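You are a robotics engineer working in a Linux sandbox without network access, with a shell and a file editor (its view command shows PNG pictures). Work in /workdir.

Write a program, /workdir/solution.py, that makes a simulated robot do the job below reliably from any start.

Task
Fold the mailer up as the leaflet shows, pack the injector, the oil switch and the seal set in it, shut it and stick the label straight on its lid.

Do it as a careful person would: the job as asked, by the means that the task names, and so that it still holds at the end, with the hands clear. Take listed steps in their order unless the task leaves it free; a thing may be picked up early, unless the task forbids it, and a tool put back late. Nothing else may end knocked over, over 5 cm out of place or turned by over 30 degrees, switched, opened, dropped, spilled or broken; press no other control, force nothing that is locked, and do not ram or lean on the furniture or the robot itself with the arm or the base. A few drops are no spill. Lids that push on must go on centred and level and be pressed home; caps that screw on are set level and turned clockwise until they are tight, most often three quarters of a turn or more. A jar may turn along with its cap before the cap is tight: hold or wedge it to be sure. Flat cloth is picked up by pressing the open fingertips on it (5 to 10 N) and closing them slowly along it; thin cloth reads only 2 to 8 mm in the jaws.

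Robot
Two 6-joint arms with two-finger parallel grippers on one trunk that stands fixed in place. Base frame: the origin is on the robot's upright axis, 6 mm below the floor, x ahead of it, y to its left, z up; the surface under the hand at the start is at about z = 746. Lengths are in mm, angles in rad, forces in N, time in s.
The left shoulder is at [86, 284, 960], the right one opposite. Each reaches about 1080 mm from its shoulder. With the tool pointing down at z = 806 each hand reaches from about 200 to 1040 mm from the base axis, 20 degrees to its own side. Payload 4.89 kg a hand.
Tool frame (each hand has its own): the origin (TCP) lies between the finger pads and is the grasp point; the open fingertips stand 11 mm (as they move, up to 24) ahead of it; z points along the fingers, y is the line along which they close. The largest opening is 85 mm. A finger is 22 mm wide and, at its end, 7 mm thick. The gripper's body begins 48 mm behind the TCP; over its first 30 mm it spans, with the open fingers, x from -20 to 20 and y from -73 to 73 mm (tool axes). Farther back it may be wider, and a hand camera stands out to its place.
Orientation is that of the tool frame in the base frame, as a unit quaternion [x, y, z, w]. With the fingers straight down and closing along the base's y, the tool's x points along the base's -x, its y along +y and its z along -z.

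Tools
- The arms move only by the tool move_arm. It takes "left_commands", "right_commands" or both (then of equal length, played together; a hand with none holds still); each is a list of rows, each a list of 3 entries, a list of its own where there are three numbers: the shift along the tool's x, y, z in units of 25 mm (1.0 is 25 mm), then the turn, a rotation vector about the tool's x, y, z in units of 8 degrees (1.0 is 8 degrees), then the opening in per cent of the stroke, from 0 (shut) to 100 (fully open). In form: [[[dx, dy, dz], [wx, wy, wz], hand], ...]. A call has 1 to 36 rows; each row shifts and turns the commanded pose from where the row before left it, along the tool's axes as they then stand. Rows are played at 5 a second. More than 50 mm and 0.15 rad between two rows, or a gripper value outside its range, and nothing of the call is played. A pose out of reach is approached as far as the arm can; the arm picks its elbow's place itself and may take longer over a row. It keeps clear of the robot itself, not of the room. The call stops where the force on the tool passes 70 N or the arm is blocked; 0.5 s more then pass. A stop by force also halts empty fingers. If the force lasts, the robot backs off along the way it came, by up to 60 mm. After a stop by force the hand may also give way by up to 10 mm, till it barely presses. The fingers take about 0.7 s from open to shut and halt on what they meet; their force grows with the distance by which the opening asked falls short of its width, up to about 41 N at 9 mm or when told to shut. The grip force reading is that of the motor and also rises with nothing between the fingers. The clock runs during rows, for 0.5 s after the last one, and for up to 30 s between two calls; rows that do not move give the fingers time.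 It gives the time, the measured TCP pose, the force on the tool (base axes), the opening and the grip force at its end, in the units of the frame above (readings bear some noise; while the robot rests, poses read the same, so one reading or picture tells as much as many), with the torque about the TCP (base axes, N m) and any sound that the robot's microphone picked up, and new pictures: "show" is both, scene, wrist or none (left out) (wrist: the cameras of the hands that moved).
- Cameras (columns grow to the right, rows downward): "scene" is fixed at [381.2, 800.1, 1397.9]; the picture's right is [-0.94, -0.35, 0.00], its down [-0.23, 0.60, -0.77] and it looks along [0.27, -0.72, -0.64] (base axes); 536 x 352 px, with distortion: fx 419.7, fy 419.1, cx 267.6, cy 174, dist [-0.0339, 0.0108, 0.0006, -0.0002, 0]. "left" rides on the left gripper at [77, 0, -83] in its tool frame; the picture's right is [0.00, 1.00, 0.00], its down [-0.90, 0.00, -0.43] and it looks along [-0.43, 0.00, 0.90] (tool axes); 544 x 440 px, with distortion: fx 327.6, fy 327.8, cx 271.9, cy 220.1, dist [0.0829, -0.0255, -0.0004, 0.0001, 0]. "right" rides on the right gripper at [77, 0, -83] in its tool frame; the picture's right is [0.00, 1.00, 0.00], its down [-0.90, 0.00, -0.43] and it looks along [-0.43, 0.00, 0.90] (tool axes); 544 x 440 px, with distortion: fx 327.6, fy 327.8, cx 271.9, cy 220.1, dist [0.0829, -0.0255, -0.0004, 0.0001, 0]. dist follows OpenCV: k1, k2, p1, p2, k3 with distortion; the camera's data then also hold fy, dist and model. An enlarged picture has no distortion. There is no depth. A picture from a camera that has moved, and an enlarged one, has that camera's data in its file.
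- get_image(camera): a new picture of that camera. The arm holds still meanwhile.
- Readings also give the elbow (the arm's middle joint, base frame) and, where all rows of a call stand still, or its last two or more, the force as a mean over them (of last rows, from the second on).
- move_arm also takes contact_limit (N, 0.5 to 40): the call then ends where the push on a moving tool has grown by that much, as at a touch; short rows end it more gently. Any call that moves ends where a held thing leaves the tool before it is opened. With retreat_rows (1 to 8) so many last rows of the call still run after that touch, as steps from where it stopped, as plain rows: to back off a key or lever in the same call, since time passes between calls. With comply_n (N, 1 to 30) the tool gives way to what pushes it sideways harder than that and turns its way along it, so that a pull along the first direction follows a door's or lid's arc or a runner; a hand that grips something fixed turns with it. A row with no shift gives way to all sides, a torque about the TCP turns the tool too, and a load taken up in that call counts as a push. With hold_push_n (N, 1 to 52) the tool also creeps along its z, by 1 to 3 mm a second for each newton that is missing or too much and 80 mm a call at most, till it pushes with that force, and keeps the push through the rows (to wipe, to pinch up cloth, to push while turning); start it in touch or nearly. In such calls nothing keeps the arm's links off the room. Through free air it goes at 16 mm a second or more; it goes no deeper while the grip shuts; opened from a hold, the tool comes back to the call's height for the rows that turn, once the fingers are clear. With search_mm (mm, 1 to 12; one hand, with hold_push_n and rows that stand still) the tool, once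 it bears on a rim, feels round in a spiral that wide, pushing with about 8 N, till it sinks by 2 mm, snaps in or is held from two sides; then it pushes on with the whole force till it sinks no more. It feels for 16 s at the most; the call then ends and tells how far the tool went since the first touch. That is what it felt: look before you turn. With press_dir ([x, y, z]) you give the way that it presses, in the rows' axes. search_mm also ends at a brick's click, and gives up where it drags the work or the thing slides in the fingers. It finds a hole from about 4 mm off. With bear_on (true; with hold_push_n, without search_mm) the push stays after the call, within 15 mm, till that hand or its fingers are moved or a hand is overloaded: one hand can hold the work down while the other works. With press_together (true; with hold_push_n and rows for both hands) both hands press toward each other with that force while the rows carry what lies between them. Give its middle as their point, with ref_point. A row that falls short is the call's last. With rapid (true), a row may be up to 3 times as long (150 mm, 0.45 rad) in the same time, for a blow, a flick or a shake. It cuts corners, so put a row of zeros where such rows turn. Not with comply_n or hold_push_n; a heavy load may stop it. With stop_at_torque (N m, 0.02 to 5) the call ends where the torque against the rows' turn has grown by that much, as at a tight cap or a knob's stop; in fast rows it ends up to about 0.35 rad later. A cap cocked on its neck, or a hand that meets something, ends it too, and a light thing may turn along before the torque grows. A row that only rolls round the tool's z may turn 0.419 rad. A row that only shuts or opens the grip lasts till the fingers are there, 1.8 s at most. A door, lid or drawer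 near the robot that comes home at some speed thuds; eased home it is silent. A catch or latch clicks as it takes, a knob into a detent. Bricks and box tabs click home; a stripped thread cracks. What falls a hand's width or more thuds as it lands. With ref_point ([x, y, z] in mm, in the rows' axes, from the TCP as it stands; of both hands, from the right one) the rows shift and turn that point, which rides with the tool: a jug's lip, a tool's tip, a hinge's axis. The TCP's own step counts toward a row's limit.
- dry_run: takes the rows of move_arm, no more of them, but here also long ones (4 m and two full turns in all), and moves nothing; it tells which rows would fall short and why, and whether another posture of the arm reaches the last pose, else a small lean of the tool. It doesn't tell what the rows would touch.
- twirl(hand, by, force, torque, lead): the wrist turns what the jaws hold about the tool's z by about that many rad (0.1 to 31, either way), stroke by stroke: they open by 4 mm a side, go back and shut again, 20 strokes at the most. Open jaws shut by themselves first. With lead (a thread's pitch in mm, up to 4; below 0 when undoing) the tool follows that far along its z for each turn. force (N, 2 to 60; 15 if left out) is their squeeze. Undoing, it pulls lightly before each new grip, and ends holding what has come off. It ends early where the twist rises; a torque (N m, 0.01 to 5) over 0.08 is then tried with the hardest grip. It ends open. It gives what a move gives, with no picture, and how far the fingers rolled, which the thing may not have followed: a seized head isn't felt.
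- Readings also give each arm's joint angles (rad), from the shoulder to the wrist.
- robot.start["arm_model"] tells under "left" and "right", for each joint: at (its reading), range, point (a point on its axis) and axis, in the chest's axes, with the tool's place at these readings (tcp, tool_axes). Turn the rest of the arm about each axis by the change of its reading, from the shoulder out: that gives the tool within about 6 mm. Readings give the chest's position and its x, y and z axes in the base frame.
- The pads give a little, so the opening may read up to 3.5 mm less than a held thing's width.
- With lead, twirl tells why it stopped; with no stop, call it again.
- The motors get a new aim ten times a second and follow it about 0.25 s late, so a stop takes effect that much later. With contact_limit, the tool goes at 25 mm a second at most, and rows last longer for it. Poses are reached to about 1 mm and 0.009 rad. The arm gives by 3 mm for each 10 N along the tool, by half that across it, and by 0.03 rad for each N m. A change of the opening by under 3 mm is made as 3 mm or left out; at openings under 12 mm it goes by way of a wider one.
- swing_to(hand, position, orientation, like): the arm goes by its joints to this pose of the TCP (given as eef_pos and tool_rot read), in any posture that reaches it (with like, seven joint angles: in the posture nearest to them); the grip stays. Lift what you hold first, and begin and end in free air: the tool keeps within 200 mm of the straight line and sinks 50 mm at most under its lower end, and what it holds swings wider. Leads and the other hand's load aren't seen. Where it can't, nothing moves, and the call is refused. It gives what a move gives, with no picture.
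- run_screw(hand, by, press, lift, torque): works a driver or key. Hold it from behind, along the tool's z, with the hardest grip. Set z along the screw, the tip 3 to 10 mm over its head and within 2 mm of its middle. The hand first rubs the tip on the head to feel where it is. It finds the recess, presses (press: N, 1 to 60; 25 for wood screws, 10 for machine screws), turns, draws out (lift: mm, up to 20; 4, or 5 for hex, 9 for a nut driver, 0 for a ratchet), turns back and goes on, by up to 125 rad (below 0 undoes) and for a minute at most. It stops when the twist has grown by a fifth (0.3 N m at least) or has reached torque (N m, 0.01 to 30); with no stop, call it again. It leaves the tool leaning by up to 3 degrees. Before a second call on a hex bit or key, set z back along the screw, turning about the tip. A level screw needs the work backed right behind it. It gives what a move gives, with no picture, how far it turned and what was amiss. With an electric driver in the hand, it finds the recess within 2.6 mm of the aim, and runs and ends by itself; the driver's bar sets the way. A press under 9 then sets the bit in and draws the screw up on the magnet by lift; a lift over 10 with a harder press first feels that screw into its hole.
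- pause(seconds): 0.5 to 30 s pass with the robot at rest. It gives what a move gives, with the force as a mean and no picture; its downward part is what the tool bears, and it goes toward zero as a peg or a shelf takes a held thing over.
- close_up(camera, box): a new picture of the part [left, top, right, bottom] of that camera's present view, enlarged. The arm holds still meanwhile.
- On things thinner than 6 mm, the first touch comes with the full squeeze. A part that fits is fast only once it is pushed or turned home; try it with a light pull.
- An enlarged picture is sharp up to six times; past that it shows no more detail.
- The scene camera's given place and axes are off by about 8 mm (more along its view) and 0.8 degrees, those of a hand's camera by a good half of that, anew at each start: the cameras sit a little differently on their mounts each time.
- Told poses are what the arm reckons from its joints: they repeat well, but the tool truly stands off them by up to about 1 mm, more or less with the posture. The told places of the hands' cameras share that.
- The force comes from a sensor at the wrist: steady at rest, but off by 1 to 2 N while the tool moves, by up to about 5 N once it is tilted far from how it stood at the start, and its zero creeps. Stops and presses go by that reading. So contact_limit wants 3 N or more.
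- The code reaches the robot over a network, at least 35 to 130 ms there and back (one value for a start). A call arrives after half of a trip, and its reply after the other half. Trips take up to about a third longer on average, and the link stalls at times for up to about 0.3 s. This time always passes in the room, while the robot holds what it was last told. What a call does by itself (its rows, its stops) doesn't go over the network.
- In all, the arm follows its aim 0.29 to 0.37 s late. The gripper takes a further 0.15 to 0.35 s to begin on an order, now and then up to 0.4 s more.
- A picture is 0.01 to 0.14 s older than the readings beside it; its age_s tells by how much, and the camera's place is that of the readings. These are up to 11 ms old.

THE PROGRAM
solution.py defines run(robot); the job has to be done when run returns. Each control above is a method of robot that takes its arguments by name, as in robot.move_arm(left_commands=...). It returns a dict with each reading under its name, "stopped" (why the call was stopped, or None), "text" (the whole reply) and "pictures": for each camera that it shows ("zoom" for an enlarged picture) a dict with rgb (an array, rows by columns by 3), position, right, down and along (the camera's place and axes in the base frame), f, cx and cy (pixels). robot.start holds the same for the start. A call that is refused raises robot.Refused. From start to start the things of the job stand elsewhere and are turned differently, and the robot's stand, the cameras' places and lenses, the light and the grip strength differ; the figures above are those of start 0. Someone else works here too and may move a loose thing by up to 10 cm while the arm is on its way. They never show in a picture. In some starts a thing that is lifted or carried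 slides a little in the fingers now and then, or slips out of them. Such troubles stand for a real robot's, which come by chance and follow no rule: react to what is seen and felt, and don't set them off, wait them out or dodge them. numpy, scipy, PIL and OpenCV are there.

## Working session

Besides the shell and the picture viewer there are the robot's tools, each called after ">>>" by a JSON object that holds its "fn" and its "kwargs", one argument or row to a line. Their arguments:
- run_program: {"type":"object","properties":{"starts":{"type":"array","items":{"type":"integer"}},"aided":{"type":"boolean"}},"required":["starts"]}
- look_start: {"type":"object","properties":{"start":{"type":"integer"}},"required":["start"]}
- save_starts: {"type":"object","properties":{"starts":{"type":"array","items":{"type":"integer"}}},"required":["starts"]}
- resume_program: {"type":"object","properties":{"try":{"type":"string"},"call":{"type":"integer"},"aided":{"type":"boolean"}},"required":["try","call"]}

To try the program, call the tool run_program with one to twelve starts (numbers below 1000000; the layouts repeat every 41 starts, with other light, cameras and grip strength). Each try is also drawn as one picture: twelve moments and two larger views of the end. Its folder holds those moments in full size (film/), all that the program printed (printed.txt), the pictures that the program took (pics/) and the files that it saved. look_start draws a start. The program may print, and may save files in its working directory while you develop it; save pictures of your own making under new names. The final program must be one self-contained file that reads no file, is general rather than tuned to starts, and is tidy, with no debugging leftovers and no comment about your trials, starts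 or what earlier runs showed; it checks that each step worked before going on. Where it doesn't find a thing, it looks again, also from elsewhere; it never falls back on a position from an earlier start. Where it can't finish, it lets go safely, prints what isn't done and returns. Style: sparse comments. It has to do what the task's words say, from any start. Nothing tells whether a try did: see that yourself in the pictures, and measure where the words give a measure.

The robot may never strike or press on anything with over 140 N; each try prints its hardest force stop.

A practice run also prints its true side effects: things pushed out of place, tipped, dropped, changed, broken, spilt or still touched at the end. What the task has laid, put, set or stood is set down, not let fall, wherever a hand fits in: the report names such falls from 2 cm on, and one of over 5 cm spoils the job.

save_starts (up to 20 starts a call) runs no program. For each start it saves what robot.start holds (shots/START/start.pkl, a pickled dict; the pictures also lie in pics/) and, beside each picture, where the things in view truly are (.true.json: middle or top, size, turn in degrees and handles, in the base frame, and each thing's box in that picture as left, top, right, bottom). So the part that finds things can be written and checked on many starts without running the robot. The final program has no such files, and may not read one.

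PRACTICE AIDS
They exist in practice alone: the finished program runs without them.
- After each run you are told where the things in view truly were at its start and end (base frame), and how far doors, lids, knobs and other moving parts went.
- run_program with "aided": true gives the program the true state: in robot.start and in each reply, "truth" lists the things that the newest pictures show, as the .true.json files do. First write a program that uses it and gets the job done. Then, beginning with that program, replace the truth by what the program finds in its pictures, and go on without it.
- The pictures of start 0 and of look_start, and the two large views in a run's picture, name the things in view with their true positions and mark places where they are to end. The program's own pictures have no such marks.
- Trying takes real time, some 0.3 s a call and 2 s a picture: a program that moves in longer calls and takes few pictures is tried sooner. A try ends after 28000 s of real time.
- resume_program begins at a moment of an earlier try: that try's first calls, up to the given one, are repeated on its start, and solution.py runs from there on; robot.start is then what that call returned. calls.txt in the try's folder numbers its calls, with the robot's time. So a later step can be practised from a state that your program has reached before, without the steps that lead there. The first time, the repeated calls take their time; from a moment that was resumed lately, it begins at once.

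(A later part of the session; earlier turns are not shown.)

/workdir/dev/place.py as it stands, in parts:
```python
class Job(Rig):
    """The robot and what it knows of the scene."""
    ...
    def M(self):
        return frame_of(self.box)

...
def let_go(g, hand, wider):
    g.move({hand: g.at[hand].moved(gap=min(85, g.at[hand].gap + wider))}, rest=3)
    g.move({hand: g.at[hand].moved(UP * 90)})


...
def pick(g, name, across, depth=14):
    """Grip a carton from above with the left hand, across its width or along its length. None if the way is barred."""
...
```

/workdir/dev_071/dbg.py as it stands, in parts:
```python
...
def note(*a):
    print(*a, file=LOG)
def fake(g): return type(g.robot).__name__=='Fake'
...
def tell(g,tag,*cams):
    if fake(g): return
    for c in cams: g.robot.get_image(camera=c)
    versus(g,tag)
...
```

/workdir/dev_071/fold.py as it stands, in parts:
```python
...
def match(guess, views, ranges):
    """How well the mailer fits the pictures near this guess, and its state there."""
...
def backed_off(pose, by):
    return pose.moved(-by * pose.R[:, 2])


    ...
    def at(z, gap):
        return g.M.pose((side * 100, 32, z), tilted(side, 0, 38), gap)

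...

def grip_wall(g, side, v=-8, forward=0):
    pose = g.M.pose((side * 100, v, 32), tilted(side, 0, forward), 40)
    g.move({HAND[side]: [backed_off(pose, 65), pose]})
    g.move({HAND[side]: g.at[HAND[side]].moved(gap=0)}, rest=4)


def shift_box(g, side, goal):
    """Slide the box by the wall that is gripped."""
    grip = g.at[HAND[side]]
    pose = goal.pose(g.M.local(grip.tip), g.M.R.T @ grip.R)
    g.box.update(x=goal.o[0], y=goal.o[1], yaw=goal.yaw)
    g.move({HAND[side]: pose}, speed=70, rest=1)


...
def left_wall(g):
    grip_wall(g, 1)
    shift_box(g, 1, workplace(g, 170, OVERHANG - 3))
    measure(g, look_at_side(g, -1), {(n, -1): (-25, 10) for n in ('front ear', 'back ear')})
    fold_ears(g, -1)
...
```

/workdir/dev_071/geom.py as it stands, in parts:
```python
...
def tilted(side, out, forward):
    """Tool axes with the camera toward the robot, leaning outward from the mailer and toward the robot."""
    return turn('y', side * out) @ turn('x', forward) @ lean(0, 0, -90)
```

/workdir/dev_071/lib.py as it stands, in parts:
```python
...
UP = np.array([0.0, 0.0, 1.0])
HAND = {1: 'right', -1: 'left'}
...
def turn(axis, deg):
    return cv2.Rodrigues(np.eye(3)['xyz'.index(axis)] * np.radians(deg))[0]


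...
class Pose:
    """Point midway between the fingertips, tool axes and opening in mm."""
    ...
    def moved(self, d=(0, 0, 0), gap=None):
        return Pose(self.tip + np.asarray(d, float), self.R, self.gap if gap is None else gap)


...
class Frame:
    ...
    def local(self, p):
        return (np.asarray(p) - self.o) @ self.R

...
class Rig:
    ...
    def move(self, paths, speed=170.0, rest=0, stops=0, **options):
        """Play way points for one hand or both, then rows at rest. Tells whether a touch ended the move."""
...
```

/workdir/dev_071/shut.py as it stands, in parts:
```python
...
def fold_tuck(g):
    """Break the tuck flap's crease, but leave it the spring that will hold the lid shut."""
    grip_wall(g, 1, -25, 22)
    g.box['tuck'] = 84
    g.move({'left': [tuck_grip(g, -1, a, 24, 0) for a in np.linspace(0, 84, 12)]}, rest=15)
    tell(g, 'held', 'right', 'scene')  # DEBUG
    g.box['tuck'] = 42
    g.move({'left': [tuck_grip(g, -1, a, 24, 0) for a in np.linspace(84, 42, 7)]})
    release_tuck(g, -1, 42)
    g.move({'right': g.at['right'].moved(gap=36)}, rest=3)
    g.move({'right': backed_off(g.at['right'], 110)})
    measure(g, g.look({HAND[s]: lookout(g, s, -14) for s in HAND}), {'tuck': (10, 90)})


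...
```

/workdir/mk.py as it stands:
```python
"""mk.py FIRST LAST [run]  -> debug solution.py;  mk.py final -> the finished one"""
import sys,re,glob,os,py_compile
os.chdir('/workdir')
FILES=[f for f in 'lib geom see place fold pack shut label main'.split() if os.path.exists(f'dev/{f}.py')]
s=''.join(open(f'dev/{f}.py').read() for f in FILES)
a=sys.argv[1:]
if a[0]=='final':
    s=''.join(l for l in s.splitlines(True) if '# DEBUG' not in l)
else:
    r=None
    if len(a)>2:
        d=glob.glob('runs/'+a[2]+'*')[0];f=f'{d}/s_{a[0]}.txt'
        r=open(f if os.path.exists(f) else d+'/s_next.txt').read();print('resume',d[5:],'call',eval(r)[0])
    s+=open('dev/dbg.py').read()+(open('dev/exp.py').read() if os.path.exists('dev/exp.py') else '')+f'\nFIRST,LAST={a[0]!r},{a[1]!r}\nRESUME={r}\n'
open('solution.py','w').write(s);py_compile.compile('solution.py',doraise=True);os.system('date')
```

View /tmp/b.png

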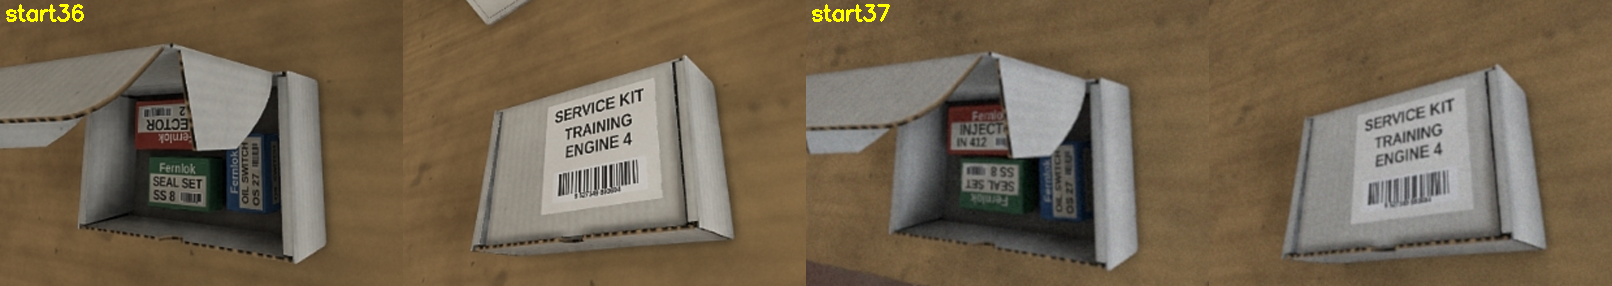

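View /tmp/a.png

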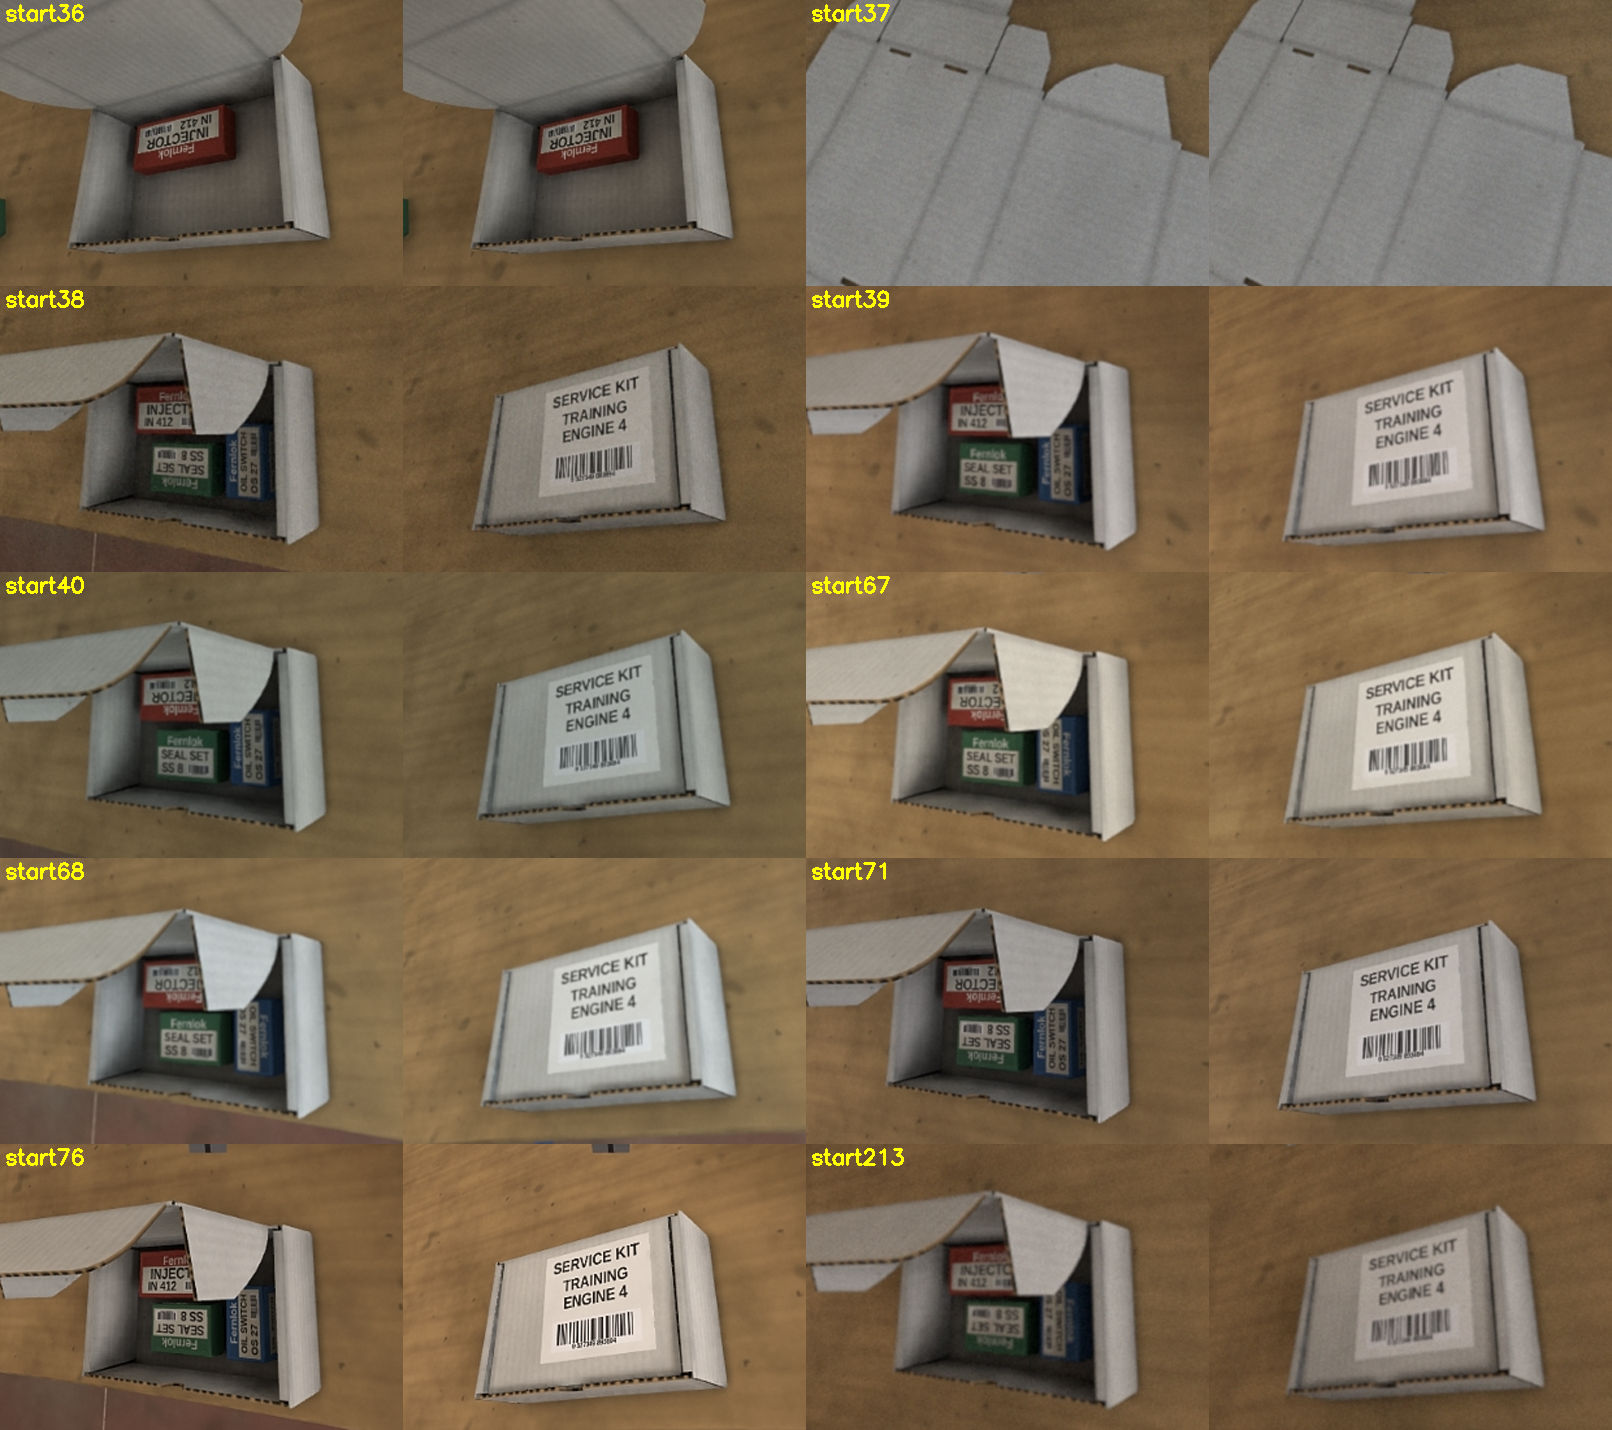

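```bash
cd /workdir; grep -l "left the tool" runs/0[5-7]*/log.txt | while read f; do echo $f; grep -B2 "left the tool" $f | cut -c1-130; done | head -60; grep -c "" runs/0[5-7]*/log.txt | awk -F: '$2>250' | wc -l
```

```text
runs/050_start13/log.txt
t=334.5 | l -108,-9,96 e 1,-1,1 F 0,0,0 g 0.0
SEE flap up err 0.6,0.2,0.4 -0.4d t0 | Linner=5 Ltop=6
t=339.0 | l -89,32,29 e 0,0,0 F 1,0,1 g 32.6 stopped in row 16 (left hand): the held thing left the tool; the commanded pose is no
--
t=594.9 | r 0,-27,73 e -1,1,4 F -1,-3,8 g 65.6
SEE lid 88 F [-1. -3.  8.] err -0.3,-0.1,0.4 0.4d t0 | Ltop=94 lid=80 tuck=98
t=596.1 | r -1,-28,109 e 0,0,0 F -1,-1,0 g 61.2 | l 5,93,46 e 0,0,0 F 0,1,2 g 0.0 stopped in row 2 (right hand): the held thing le
runs/050_start16/log.txt
t=601.1 | r 0,-28,72 e -1,0,3 F -1,0,9 g 65.5
SEE lid 88 F [-1. -0.  9.] err -0.0,1.0,0.4 0.6d t0 | Ltop=94 lid=81 tuck=97
t=602.2 | r 0,-28,109 e 0,0,0 F 0,1,0 g 61.2 | l 6,93,46 e 0,0,0 F 0,-1,-1 g 0.0 stopped in row 2 (right hand): the held thing lef
runs/050_start2/log.txt
t=230.6 | r 109,-8,97 e 0,0,2 F 3,-1,0 g 0.0
SEE flap up err 0.8,1.3,-0.1 -0.3d t0 | Lbe=-8 Rinner=5 Rtop=6 back=80 front=81
t=235.2 | r 89,33,31 e 0,0,0 F 3,-1,0 g 32.9 stopped in row 16 (right hand): the held thing left the tool; the commanded pose is n
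runs/051_start11/log.txt
t=437.4 | l -497,91,20 e 0,0,-1 F 0,0,1 g 35.2
grip 35.2 16.2
t=440.4 | l -208,-18,82 e 0,0,0 F -1,0,1 g 31.2 stopped in row 12 (left hand): the held thing left the tool; the commanded pose is
runs/051_start12/log.txt
t=236.8 | r 109,-9,97 e 0,0,2 F 2,-2,1 g 0.0
SEE flap up err 0.0,0.7,0.8 -0.1d t0 | Lbe=-8 Rinner=5 Rtop=6 back=81 front=80
t=241.5 | r 89,32,30 e 0,0,0 F 1,-3,4 g 34.0 stopped in row 16 (right hand): the held thing left the tool; the commanded pose is n
--
t=326.6 | l -109,-9,94 e 0,0,-1 F -1,-1,-1 g 0.0
SEE flap up err 1.2,1.0,0.8 -0.0d t0 | Linner=5 Ltop=6
t=330.8 | l -88,32,27 e 0,0,0 F 1,-1,-1 g 33.7 stopped in row 16 (left hand): the held thing left the tool; the commanded pose is 
--
t=574.0 | r 0,-28,72 e 0,0,3 F 1,-2,5 g 63.4
SEE lid 88 F [ 1. -2.  5.] err 0.1,-0.2,0.8 0.6d t0 | Ltop=94 lid=84 tuck=95
t=575.2 | r 0,-28,109 e 0,0,0 F 1,0,-1 g 60.1 | l 5,92,46 e 0,0,0 F 1,2,1 g 0.0 stopped in row 2 (right hand): the held thing left
runs/051_start3/log.txt
t=238.0 | r 100,32,15 e 0,0,17 F 3,-2,40 g 9.7
t=239.1 | r 100,32,14 e 0,0,19 F 5,-4,44 g 9.7
t=240.6 | r 100,32,13 e 0,0,0 F 1,-1,2 g 9.7 heard: click, click stopped in row 2 (right hand): the held thing left the tool; the 
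--
t=312.4 | l -108,-9,95 e 1,-1,0 F -2,0,-1 g 0.0
SEE flap up err 0.7,1.1,0.5 -0.6d t0 | Linner=5 Ltop=6
t=317.1 | l -88,31,28 e 0,0,0 F 1,-1,1 g 34.7 stopped in row 16 (left hand): the held thing left the tool; the commanded pose is n
--
t=557.6 | r 0,-28,72 e 0,0,2 F 0,-4,7 g 65.1
SEE lid 88 F [ 0. -4.  7.] err -0.4,-0.1,0.5 0.0d t0 | Ltop=94 Rwing=94 lid=84 tuck=95
t=558.7 | r 0,-28,109 e 0,0,0 F -1,0,-1 g 60.7 | l 5,93,47 e 0,0,0 F -1,1,0 g 0.0 stopped in row 2 (right hand): the held thing le
runs/051_start4/log.txt
t=315.5 | l -107,-9,96 e 2,0,1 F -2,-1,0 g 0.0
SEE flap up err 2.1,1.2,0.7 -0.3d t0 | Linner=5 Ltop=6
t=319.8 | l -86,33,30 e 0,0,0 F -2,-1,3 g 34.1 stopped in row 16 (left hand): the held thing left the tool; the commanded pose is 
--
t=410.2 | l -385,192,21 e 0,-1,0 F 0,0,0 g 35.5
grip 35.5 12.6
t=412.4 | l -312,86,64 e 0,0,0 F 0,0,0 g 31.2 stopped in row 7 (left hand): the held thing left the tool; the commanded pose is no
--
t=593.4 | r 0,-27,72 e -1,1,3 F 0,-2,6 g 63.6
SEE lid 88 F [ 0. -2.  6.] err 1.4,0.1,0.7 0.3d t0 | Ltop=94 lid=84 tuck=95
t=594.6 | r 0,-27,109 e 0,0,0 F 0,0,0 g 60.7 | l 6,93,47 e 0,0,0 F 2,-1,0 g 0.0 stopped in row 2 (right hand): the held thing left
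runs/051_start7/log.txt
t=253.2 | r 109,-8,97 e -1,0,2 F 2,-1,0 g 0.0
SEE flap up err -0.6,1.3,1.0 -0.0d t0 | Lbe=-8 Rinner=5 Rtop=6 back=81 front=81
t=258.7 | r 89,32,30 e 0,0,0 F -1,-2,2 g 34.8 stopped in row 16 (right hand): the held thing left the tool; the commanded pose is 
39
```

```bash
cd /workdir && python3 - <<'E'
import glob,re
n=0
for f in sorted(glob.glob('runs/0[3-7]*/log.txt')):
    L=open(f).read().splitlines()
    for i,l in enumerate(L):
        m=re.match(r'grip ([\d.]+) ([\d.]+)',l)
        if m and float(m[2])>3:
            n+=1
            t0=float(re.match(r't=([\d.]+)',L[i-1])[1])
            for k in L[i+1:i+8]:
                if 'TEST' in k: break
                if 'left the tool' in k or 'the held thing' in k:
                    print(f[5:17],m[1],m[2],'dt %.1f'%(float(re.match(r't=([\d.]+)',k)[1])-t0),L[i-1].split()[3],'->',k.split()[3],re.search(r'row \d+',k)[0]);break
print(n)
E
```

```text
034_start21/ 45.2 14.0 dt 1.6 -310,228,10 -> -287,147,53 row 5
036_start2/l 35.6 12.6 dt 2.0 139,-221,18 -> 75,-348,58 row 7
051_start11/ 35.2 16.2 dt 3.0 -497,91,20 -> -208,-18,82 row 12
051_start4/l 35.5 12.6 dt 2.2 -385,192,21 -> -312,86,64 row 7
052_start60/ 45.2 15.0 dt 1.5 -281,105,10 -> -274,86,53 row 5
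052_start61/ 35.7 16.5 dt 1.6 252,267,19 -> 298,336,58 row 5
052_start65/ 35.6 22.1 dt 1.9 -404,-98,21 -> -316,-56,63 row 7
055_start107 45.6 11.1 dt 1.5 -469,31,11 -> -433,24,53 row 5
065_start16/ 35.6 11.6 dt 1.4 -339,49,17 -> -311,30,60 row 5
065_start16/ 35.6 10.2 dt 1.6 -338,50,21 -> -296,21,64 row 6
065_start26/ 35.5 15.3 dt 1.6 -403,-78,23 -> -359,-62,65 row 6
065_start26/ 35.1 14.7 dt 3.1 -389,-74,21 -> -247,-20,64 row 13
065_start31/ 45.3 27.6 dt 1.5 -223,-20,7 -> -271,24,48 row 5
244
```

```bash
cd /workdir && python3 - <<'E'
p=open('dev/fold.py').read()
p=p.replace('''def grip_wall(g, side, v=-8, forward=0):
    pose = g.M.pose((side * 100, v, 32), tilted(side, 0, forward), 40)
    g.move({HAND[side]: [backed_off(pose, 65), pose]})
    g.move({HAND[side]: g.at[HAND[side]].moved(gap=0)}, rest=4)


def shift_box(g, side, goal):
    """Slide the box by the wall that is gripped."""
    grip = g.at[HAND[side]]
    pose = goal.pose(g.M.local(grip.tip), g.M.R.T @ grip.R)
    g.box.update(x=goal.o[0], y=goal.o[1], yaw=goal.yaw)
    g.move({HAND[side]: pose}, speed=70, rest=1)
''','''def grip_wall(g, v=-8, forward=0, gap=6):
    pose = g.M.pose((100, v, 32), tilted(1, 0, forward), 40)
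    g.move({'right': [backed_off(pose, 65), pose]})
    g.move({'right': g.at['right'].moved(gap=gap)}, rest=4)


def shift_box(g, goal):
    """Slide the box by the wall that is gripped."""
    grip = g.at['right']
    pose = goal.pose(g.M.local(grip.tip), g.M.R.T @ grip.R, grip.gap)
    g.box.update(x=goal.o[0], y=goal.o[1], yaw=goal.yaw)
    g.move({'right': pose}, speed=70, rest=1)
''').replace("    grip_wall(g, 1)\n    shift_box(g, 1, ","    grip_wall(g, gap=0)\n    shift_box(g, ")
open('dev/fold.py','w').write(p)
for f in ('pack','shut'):
    p=open(f'dev/{f}.py').read().replace("grip_wall(g, 1)","grip_wall(g)").replace("grip_wall(g, 1, ","grip_wall(g, ").replace("shift_box(g, 1, ","shift_box(g, ")
    open(f'dev/{f}.py','w').write(p)
E
grep -n "grip_wall\|shift_box" dev/*.py
cat > dev/exp.py <<'E'

DROPS={'injector':-160}
_move=Job.move
def _m(g,paths,*a,**k):
    import sys
    f=sys._getframe(1)
    if f.f_code.co_name=='put_in' and k.get('speed')==120 and f.f_locals['name'] in DROPS:
        p=f.f_locals['at'](DROPS.pop(f.f_locals['name']),f.f_locals['lane'],77); note('TEST DROP')
        _move(g,{'left':p},speed=120,rest=2); _move(g,{'left':p.moved(gap=p.gap+12)},rest=4); _move(g,{'left':p},rest=3)
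    return _move(g,paths,*a,**k)
Job.move=_m
_stow=stow
def stow(g,name):
    if name=='oil switch':
        grip=pick(g,name,False,16); p=Pose(grip.tip+UP*12,grip.R@turn('y',55),grip.gap)
        g.move({'left':[grip.moved(UP*30),p.moved(UP*18),p]}); let_go(g,'left',20); note('TEST ROLL')
    _stow(g,name)
E
python3 mk.py pack stick_label 067_start31
```

```text
dev/fold.py:260:def grip_wall(g, v=-8, forward=0, gap=6):
dev/fold.py:266:def shift_box(g, goal):
dev/fold.py:285:    grip_wall(g, gap=0)
dev/fold.py:286:    shift_box(g, workplace(g, 170, OVERHANG - 3))
dev/pack.py:65:    grip_wall(g)
dev/pack.py:74:    grip_wall(g)
dev/pack.py:75:    shift_box(g, goal)
dev/pack.py:98:    shift_box(g, bench(g))
dev/shut.py:57:    grip_wall(g, -25, 22)
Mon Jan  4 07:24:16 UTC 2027
resume 067_start31 call 162
```

>>> {"fn": "resume_program", "kwargs": {
  "try": "067_start31",
  "call": 162,
  "aided": true
}}

```text
start 31: the program ran to its end; ended at 481 s after 92 calls; force stops 0; side effects: none; picture: runs/074_start31/film.png
truly, at the start (base frame, mm): mailer middle [693.0, 138.0, 746.0], turned -75.0 degrees; injector middle [842.0, 542.0, 755.0], turned 91.0 degrees; mailer inside top [697.0, 139.0, 747.0], turned -75.0 degrees; oil switch middle [755.0, 573.0, 760.0], turned -101.0 degrees; seal set middle [648.0, 499.0, 755.0], turned 30.0 degrees; label middle [932.0, -107.0, 819.0], turned -89.0 degrees; mailer right front ear middle [638.0, -8.0, 746.0], turned to -0.0 degrees (shut 90.0, open 0.0); mailer front wall middle [604.0, 114.0, 746.0], turned to 0.0 degrees (shut 90.0, open 0.0); mailer right outer wall middle [728.0, 9.0, 746.0], turned to 0.0 degrees (shut 90.0, open 0.0); mailer right wall top middle [736.0, -24.0, 746.0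], turned to 0.0 degrees (shut 90.0, open 0.0); mailer right inner wall middle [745.0, -56.0, 746.0], turned to 0.0 degrees (shut 90.0, open 0.0); mailer right back ear middle [813.0, 39.0, 746.0], turned to 0.0 degrees (shut 90.0, open 0.0); mailer left front ear middle [572.0, 238.0, 746.0], turned to -0.0 degrees (shut 90.0, open 0.0); mailer back wall middle [782.0, 162.0, 746.0], turned to -0.0 degrees (shut 90.0, open 0.0); mailer left inner wall middle [640.0, 333.0, 746.0], turned to 0.0 degrees (shut 90.0, open 0.0); mailer left outer wall middle [658.0, 268.0, 746.0], turned to 0.0 degrees (shut 90.0, open 0.0)
truly, at the end (base frame, mm): mailer middle [655.0, 52.0, 746.0], turned -83.0 degrees; injector middle [681.0, 81.0, 758.0], turned 97.0 degrees; mailer inside top [659.0, 53.0, 747.0], turned -83.0 degrees; oil switch middle [772.0, 569.0, 762.0], turned -101.0 degrees; seal set middle [648.0, 499.0, 755.0], turned 30.0 degrees; label middle [932.0, -107.0, 819.0], turned -89.0 degrees; mailer right lid wing middle [733.0, -54.0, 868.0], turned to 0.0 degrees (shut 90.0, open 0.0); mailer tuck flap middle [723.0, 60.0, 954.0], turned to 1.0 degrees (shut 90.0, open 0.0); mailer right wall top middle [667.0, -47.0, 807.0], turned to 85.9 degrees (shut 90.0, open 0.0); mailer lid middle [720.0, 60.0, 867.0], turned to -1.4 degrees (shut 90.0, open 0.0); mailer right outer wall middle [667.0, -51.0, 777.0], turned to 89.6 degrees (shut 90.0, open 0.0); mailer right inner wall middle [667.0, -44.0, 777.0], turned to 93.4 degrees (shut 90.0, open 0.0); mailer front wall middle [594.0, 45.0, 776.0], turned to 89.3 degrees (shut 90.0, open 0.0); mailer back wall middle [717.0, 59.0, 777.0], turned to 89.2 degrees (shut 90.0, open 0.0); mailer left lid wing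 middle [706.0, 174.0, 868.0], turned to -0.4 degrees (shut 90.0, open 0.0); mailer left wall top middle [644.0, 152.0, 807.0], turned to 93.0 degrees (shut 90.0, open 0.0)
truly, parts that move: mailer right front ear turns from 90 (shut) to 0 (open) degrees: -0 at the start, -0 to 89.6 on the way, 89.5 at the end; mailer front wall turns from 90 (shut) to 0 (open) degrees: 0 at the start, 0 to 89.4 on the way, 89.3 at the end; mailer right outer wall turns from 90 (shut) to 0 (open) degrees: 0 at the start, 0 to 90 on the way, 89.6 at the end; mailer right wall top turns from 90 (shut) to 0 (open) degrees: 0 at the start, 0 to 90.8 on the way, 85.9 at the end; mailer right inner wall turns from 90 (shut) to 0 (open) degrees: 0 at the start, 0 to 93.4 on the way, 93.4 at the end; mailer right back ear turns from 90 (shut) to 0 (open) degrees: 0 at the start, 0 to 89.6 on the way, 89.5 at the end; mailer left front ear turns from 90 (shut) to 0 (open) degrees: -0 at the start, -0 to 89.5 on the way, 89.5 at the end; mailer back wall turns from 90 (shut) to 0 (open) degrees: -0 at the start, -0 to 89.3 on the way, 89.2 at the end
The left hand is not clear: a pose is out of reach.
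```

```bash
cd /workdir && grep "TEST\|^grip\|^pick\|CART oil\|HALT\|DONE\|CRASH\|SEE end\|tuck=" runs/074_start31/log.txt | cut -c1-130
```

```text
pick injector [-1.   0.1 10.9] -0.4
grip 45.3 27.8
TEST DROP
pick injector [ 1.1 -0.1 10.9] 0.2
grip 45.3 26.8
pick injector [ 1.1 -0.9 10.9] -0.0
grip 45.3 27.3
pick oil switch [ 1.1  0.  15.9] 0.3
grip 58.9 22.2
HALT a pose is out of reach
SEE end err -0.7,1.4,0.4 0.4d t0 | Rtop=86
```

```bash
cd /workdir && python3 - <<'E'
p=open('dev/fold.py').read()
p=p.replace("def grip_wall(g, v=-8, forward=0, gap=6):","def grip_wall(g, v=-8, forward=0):\n    \"\"\"Grip the right wall and bear down a little, which keeps its tabs seated.\"\"\"")
p=p.replace("    g.move({'right': g.at['right'].moved(gap=gap)}, rest=4)\n","    g.move({'right': pose.moved(gap=0)}, rest=4)\n    g.move({'right': pose.moved(UP * -2, 0)})\n")
p=p.replace("g.M.R.T @ grip.R, grip.gap)","g.M.R.T @ grip.R)").replace("grip_wall(g, gap=0)","grip_wall(g)")
open('dev/fold.py','w').write(p)
p=open('dev/exp.py').read().replace("let_go(g,'left',20);","g.move({'left':p.moved(gap=80)},rest=4); g.move({'left':grip.moved(UP*60,80)});")
open('dev/exp.py','w').write(p)
E
python3 mk.py pack stick_label 067_start31
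```

```text
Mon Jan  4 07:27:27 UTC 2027
resume 067_start31 call 162
```

>>> {"fn": "resume_program", "kwargs": {
  "try": "067_start31",
  "call": 162,
  "aided": true
}}

```text
start 31: the program ran to its end; ended at 486 s after 95 calls; force stops 0; side effects: none; picture: runs/075_start31/film.png
truly, at the start (base frame, mm): mailer middle [693.0, 138.0, 746.0], turned -75.0 degrees; injector middle [842.0, 542.0, 755.0], turned 91.0 degrees; mailer inside top [697.0, 139.0, 747.0], turned -75.0 degrees; oil switch middle [755.0, 573.0, 760.0], turned -101.0 degrees; seal set middle [648.0, 499.0, 755.0], turned 30.0 degrees; label middle [932.0, -107.0, 819.0], turned -89.0 degrees; mailer right front ear middle [638.0, -8.0, 746.0], turned to -0.0 degrees (shut 90.0, open 0.0); mailer front wall middle [604.0, 114.0, 746.0], turned to 0.0 degrees (shut 90.0, open 0.0); mailer right outer wall middle [728.0, 9.0, 746.0], turned to 0.0 degrees (shut 90.0, open 0.0); mailer right wall top middle [736.0, -24.0, 746.0], turned to 0.0 degrees (shut 90.0, open 0.0); mailer right inner wall middle [745.0, -56.0, 746.0], turned to 0.0 degrees (shut 90.0, open 0.0); mailer right back ear middle [813.0, 39.0, 746.0], turned to 0.0 degrees (shut 90.0, open 0.0); mailer left front ear middle [572.0, 238.0, 746.0], turned to -0.0 degrees (shut 90.0, open 0.0); mailer back wall middle [782.0, 162.0, 746.0], turned to -0.0 degrees (shut 90.0, open 0.0); mailer left inner wall middle [640.0, 333.0, 746.0], turned to 0.0 degrees (shut 90.0, open 0.0); mailer left outer wall middle [658.0, 268.0, 746.0], turned to 0.0 degrees (shut 90.0, open 0.0)
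truly, at the end (base frame, mm): mailer middle [655.0, 52.0, 746.0], turned -83.0 degrees; injector middle [680.0, 80.0, 758.0], turned 97.0 degrees; mailer inside top [659.0, 52.0, 747.0], turned -83.0 degrees; oil switch middle [736.0, 576.0, 760.0], turned -101.0 degrees; seal set middle [648.0, 499.0, 755.0], turned 30.0 degrees; label middle [932.0, -107.0, 819.0], turned -89.0 degrees; mailer right lid wing middle [733.0, -54.0, 868.0], turned to 0.0 degrees (shut 90.0, open 0.0); mailer tuck flap middle [722.0, 60.0, 954.0], turned to 1.0 degrees (shut 90.0, open 0.0); mailer right wall top middle [667.0, -48.0, 807.0], turned to 85.5 degrees (shut 90.0, open 0.0); mailer lid middle [719.0, 59.0, 867.0], turned to -1.3 degrees (shut 90.0, open 0.0); mailer right outer wall middle [667.0, -51.0, 777.0], turned to 89.6 degrees (shut 90.0, open 0.0); mailer right inner wall middle [666.0, -44.0, 777.0], turned to 93.8 degrees (shut 90.0, open 0.0); mailer front wall middle [594.0, 45.0, 776.0], turned to 89.3 degrees (shut 90.0, open 0.0); mailer back wall middle [717.0, 59.0, 777.0], turned to 89.2 degrees (shut 90.0, open 0.0); mailer left lid wing middle [706.0, 173.0, 868.0], turned to -0.4 degrees (shut 90.0, open 0.0); mailer left wall top middle [644.0, 151.0, 807.0], turned to 93.0 degrees (shut 90.0, open 0.0)
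truly, parts that move: mailer right front ear turns from 90 (shut) to 0 (open) degrees: -0 at the start, -0 to 89.6 on the way, 89.5 at the end; mailer front wall turns from 90 (shut) to 0 (open) degrees: 0 at the start, 0 to 89.4 on the way, 89.3 at the end; mailer right outer wall turns from 90 (shut) to 0 (open) degrees: 0 at the start, 0 to 90.1 on the way, 89.6 at the end; mailer right wall top turns from 90 (shut) to 0 (open) degrees: 0 at the start, 0 to 90.8 on the way, 85.5 at the end; mailer right inner wall turns from 90 (shut) to 0 (open) degrees: 0 at the start, 0 to 93.8 on the way, 93.8 at the end; mailer right back ear turns from 90 (shut) to 0 (open) degrees: 0 at the start, 0 to 89.6 on the way, 89.5 at the end; mailer left front ear turns from 90 (shut) to 0 (open) degrees: -0 at the start, -0 to 89.5 on the way, 89.5 at the end; mailer back wall turns from 90 (shut) to 0 (open) degrees: -0 at the start, -0 to 89.4 on the way, 89.2 at the end
The left hand is not clear: a pose is out of reach.
```

```bash
cd /workdir && grep "TEST\|^grip\|^pick\|CART oil\|HALT\|DONE\|CRASH\|SEE end\|tuck=\| g 9\.[0-9]$" runs/075_start31/log.txt | cut -c1-130
```

```text
t=335.2 | r 98,-8,32 e 0,0,0 F 1,1,1 g 9.6
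pick injector [ 1.  -0.  10.9] -0.3
grip 45.3 27.7
TEST DROP
t=378.5 | r 99,-8,32 e -1,0,0 F 0,1,1 g 9.6
t=379.4 | r 99,-8,31 e -1,0,1 F 1,0,4 g 9.6
t=381.4 | r 99,-8,32 e -1,0,2 F 0,1,6 g 9.6
pick injector [ 0.8 -0.4 10.9] -0.3
grip 45.3 26.3
t=404.8 | r 100,-8,32 e 0,0,0 F 0,0,0 g 9.6
t=405.7 | r 100,-7,32 e 0,1,2 F 1,2,2 g 9.6
t=407.6 | r 99,-8,31 e -1,0,1 F 1,-1,7 g 9.6
pick injector [ 1.   0.  10.9] -0.1
grip 45.3 26.5
t=449.8 | r 100,-8,31 e 0,0,-1 F 0,2,0 g 9.6
t=450.7 | r 100,-8,31 e 0,0,1 F 0,1,3 g 9.6
pick oil switch [ 1.1  0.1 15.9] -0.0
grip 58.9 23.4
HALT a pose is out of reach
SEE end err -0.7,1.6,0.4 0.5d t0 | Rinner=94 Rtop=86
```

```bash
cd /workdir && python3 - <<'E'
p=open('dev/fold.py').read()
p=p.replace("    \"\"\"Grip the right wall and bear down a little, which keeps its tabs seated.\"\"\"\n","")
p=p.replace("    g.move({'right': pose.moved(UP * -2, 0)})\n","")
open('dev/fold.py','w').write(p)
p=open('dev/exp.py').read().replace("Pose(grip.tip+UP*12,grip.R@turn('y',55)","Pose(grip.tip+UP*40,grip.R@turn('y',-54)").replace("DROPS={'injector':-160}","DROPS={}")
open('dev/exp.py','w').write(p)
E
python3 mk.py pack stick_label 067_start31
```

```text
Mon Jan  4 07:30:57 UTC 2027
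resume 067_start31 call 162
```

>>> {"fn": "resume_program", "kwargs": {
  "try": "067_start31",
  "call": 162,
  "aided": true
}}

```text
start 31: the program ran to its end; ended at 676 s after 189 calls; force stops 0; side effects: none; picture: runs/076_start31/film.png
truly, at the start (base frame, mm): mailer middle [693.0, 138.0, 746.0], turned -75.0 degrees; injector middle [842.0, 542.0, 755.0], turned 91.0 degrees; mailer inside top [697.0, 139.0, 747.0], turned -75.0 degrees; oil switch middle [755.0, 573.0, 760.0], turned -101.0 degrees; seal set middle [648.0, 499.0, 755.0], turned 30.0 degrees; label middle [932.0, -107.0, 819.0], turned -89.0 degrees; mailer right front ear middle [638.0, -8.0, 746.0], turned to -0.0 degrees (shut 90.0, open 0.0); mailer front wall middle [604.0, 114.0, 746.0], turned to 0.0 degrees (shut 90.0, open 0.0); mailer right outer wall middle [728.0, 9.0, 746.0], turned to 0.0 degrees (shut 90.0, open 0.0); mailer right wall top middle [736.0, -24.0, 746.0], turned to 0.0 degrees (shut 90.0, open 0.0); mailer right inner wall middle [745.0, -56.0, 746.0], turned to 0.0 degrees (shut 90.0, open 0.0); mailer right back ear middle [813.0, 39.0, 746.0], turned to 0.0 degrees (shut 90.0, open 0.0); mailer left front ear middle [572.0, 238.0, 746.0], turned to -0.0 degrees (shut 90.0, open 0.0); mailer back wall middle [782.0, 162.0, 746.0], turned to -0.0 degrees (shut 90.0, open 0.0); mailer left inner wall middle [640.0, 333.0, 746.0], turned to 0.0 degrees (shut 90.0, open 0.0); mailer left outer wall middle [658.0, 268.0, 746.0], turned to 0.0 degrees (shut 90.0, open 0.0)
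truly, at the end (base frame, mm): label middle [663.0, 32.0, 806.0], turned -84.0 degrees; mailer right wall top middle [667.0, -46.0, 807.0], turned to 86.6 degrees (shut 90.0, open 0.0); mailer left wall top middle [645.0, 153.0, 807.0], turned to 93.0 degrees (shut 90.0, open 0.0); mailer left lid wing middle [646.0, 144.0, 782.0], turned to 93.0 degrees (shut 90.0, open 0.0); mailer right lid wing middle [667.0, -38.0, 782.0], turned to 91.2 degrees (shut 90.0, open 0.0); mailer left outer wall middle [644.0, 156.0, 777.0], turned to 89.6 degrees (shut 90.0, open 0.0); mailer right outer wall middle [668.0, -50.0, 777.0], turned to 89.6 degrees (shut 90.0, open 0.0); mailer right inner wall middle [667.0, -42.0, 777.0], turned to 92.7 degrees (shut 90.0, open 0.0); mailer left inner wall middle [645.0, 149.0, 777.0], turned to 86.3 degrees (shut 90.0, open 0.0); mailer lid middle [657.0, 53.0, 805.0], turned to 91.5 degrees (shut 90.0, open 0.0); mailer front wall middle [595.0, 46.0, 776.0], turned to 89.5 degrees (shut 90.0, open 0.0); mailer tuck flap middle [598.0, 47.0, 775.0], turned to 88.1 degrees (shut 90.0, open 0.0); mailer back wall middle [717.0, 60.0, 777.0], turned to 90.7 degrees (shut 90.0, open 0.0); label feeder middle [969.0, -106.0, 782.0], turned -89.0 degrees
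truly, parts that move: mailer right front ear turns from 90 (shut) to 0 (open) degrees: -0 at the start, -0 to 89.6 on the way, 89.5 at the end; mailer front wall turns from 90 (shut) to 0 (open) degrees: 0 at the start, 0 to 89.5 on the way, 89.5 at the end; mailer right outer wall turns from 90 (shut) to 0 (open) degrees: 0 at the start, 0 to 89.9 on the way, 89.6 at the end; mailer right wall top turns from 90 (shut) to 0 (open) degrees: 0 at the start, 0 to 90.8 on the way, 86.6 at the end; mailer right inner wall turns from 90 (shut) to 0 (open) degrees: 0 at the start, 0 to 92.7 on the way, 92.7 at the end; mailer right back ear turns from 90 (shut) to 0 (open) degrees: 0 at the start, 0 to 89.6 on the way, 89.5 at the end; mailer left front ear turns from 90 (shut) to 0 (open) degrees: -0 at the start, -0 to 89.5 on the way, 89.5 at the end; mailer back wall turns from 90 (shut) to 0 (open) degrees: -0 at the start, -0 to 91.3 on the way, 90.7 at the end
```

```bash
cd /workdir && grep "TEST\|^grip\|^pick\|CART oil\|HALT\|DONE\|CRASH\|SEE end" runs/076_start31/log.txt | cut -c1-130
```

```text
pick injector [-1.   0.1 10.9] -0.4
grip 45.3 29.0
pick oil switch [ 1.1 -0.1 15.9] 0.1
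grip 58.9 20.0
TEST ROLL
pick oil switch [ 2.   0.4 17.9] 1.5
grip 31.9 3.2
grip 31.3 23.9
CART oil switch -181.5,-18.8,77 -88d / -181.4,-19.7,95 -90d t90
CART oil switch 57.1,-11.9,3 90d / 52.6,-12.5,21 -90d t90
pick seal set [ 0.6  0.5 10.9] -0.6
grip 68.8 20.0
CART oil switch 57.0,-12.2,3 -90d / 52.5,-12.5,21 -90d t90
DONE 348 t=675
SEE end err -1.0,1.3,0.4 0.7d t0 | Linner=86
```

```bash
cd /workdir && mv dev/exp.py old/exp_076.py && python3 mk.py final && awk 'length>120' solution.py; grep -c "note(\|tell(\|DEBUG\|fake(" solution.py; diff final_071.py solution.py | grep -c '^[<>]'; cp solution.py final_077.py; rm -rf dev_077; cp -r dev dev_077
```

```text
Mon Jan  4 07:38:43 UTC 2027
0
75
```

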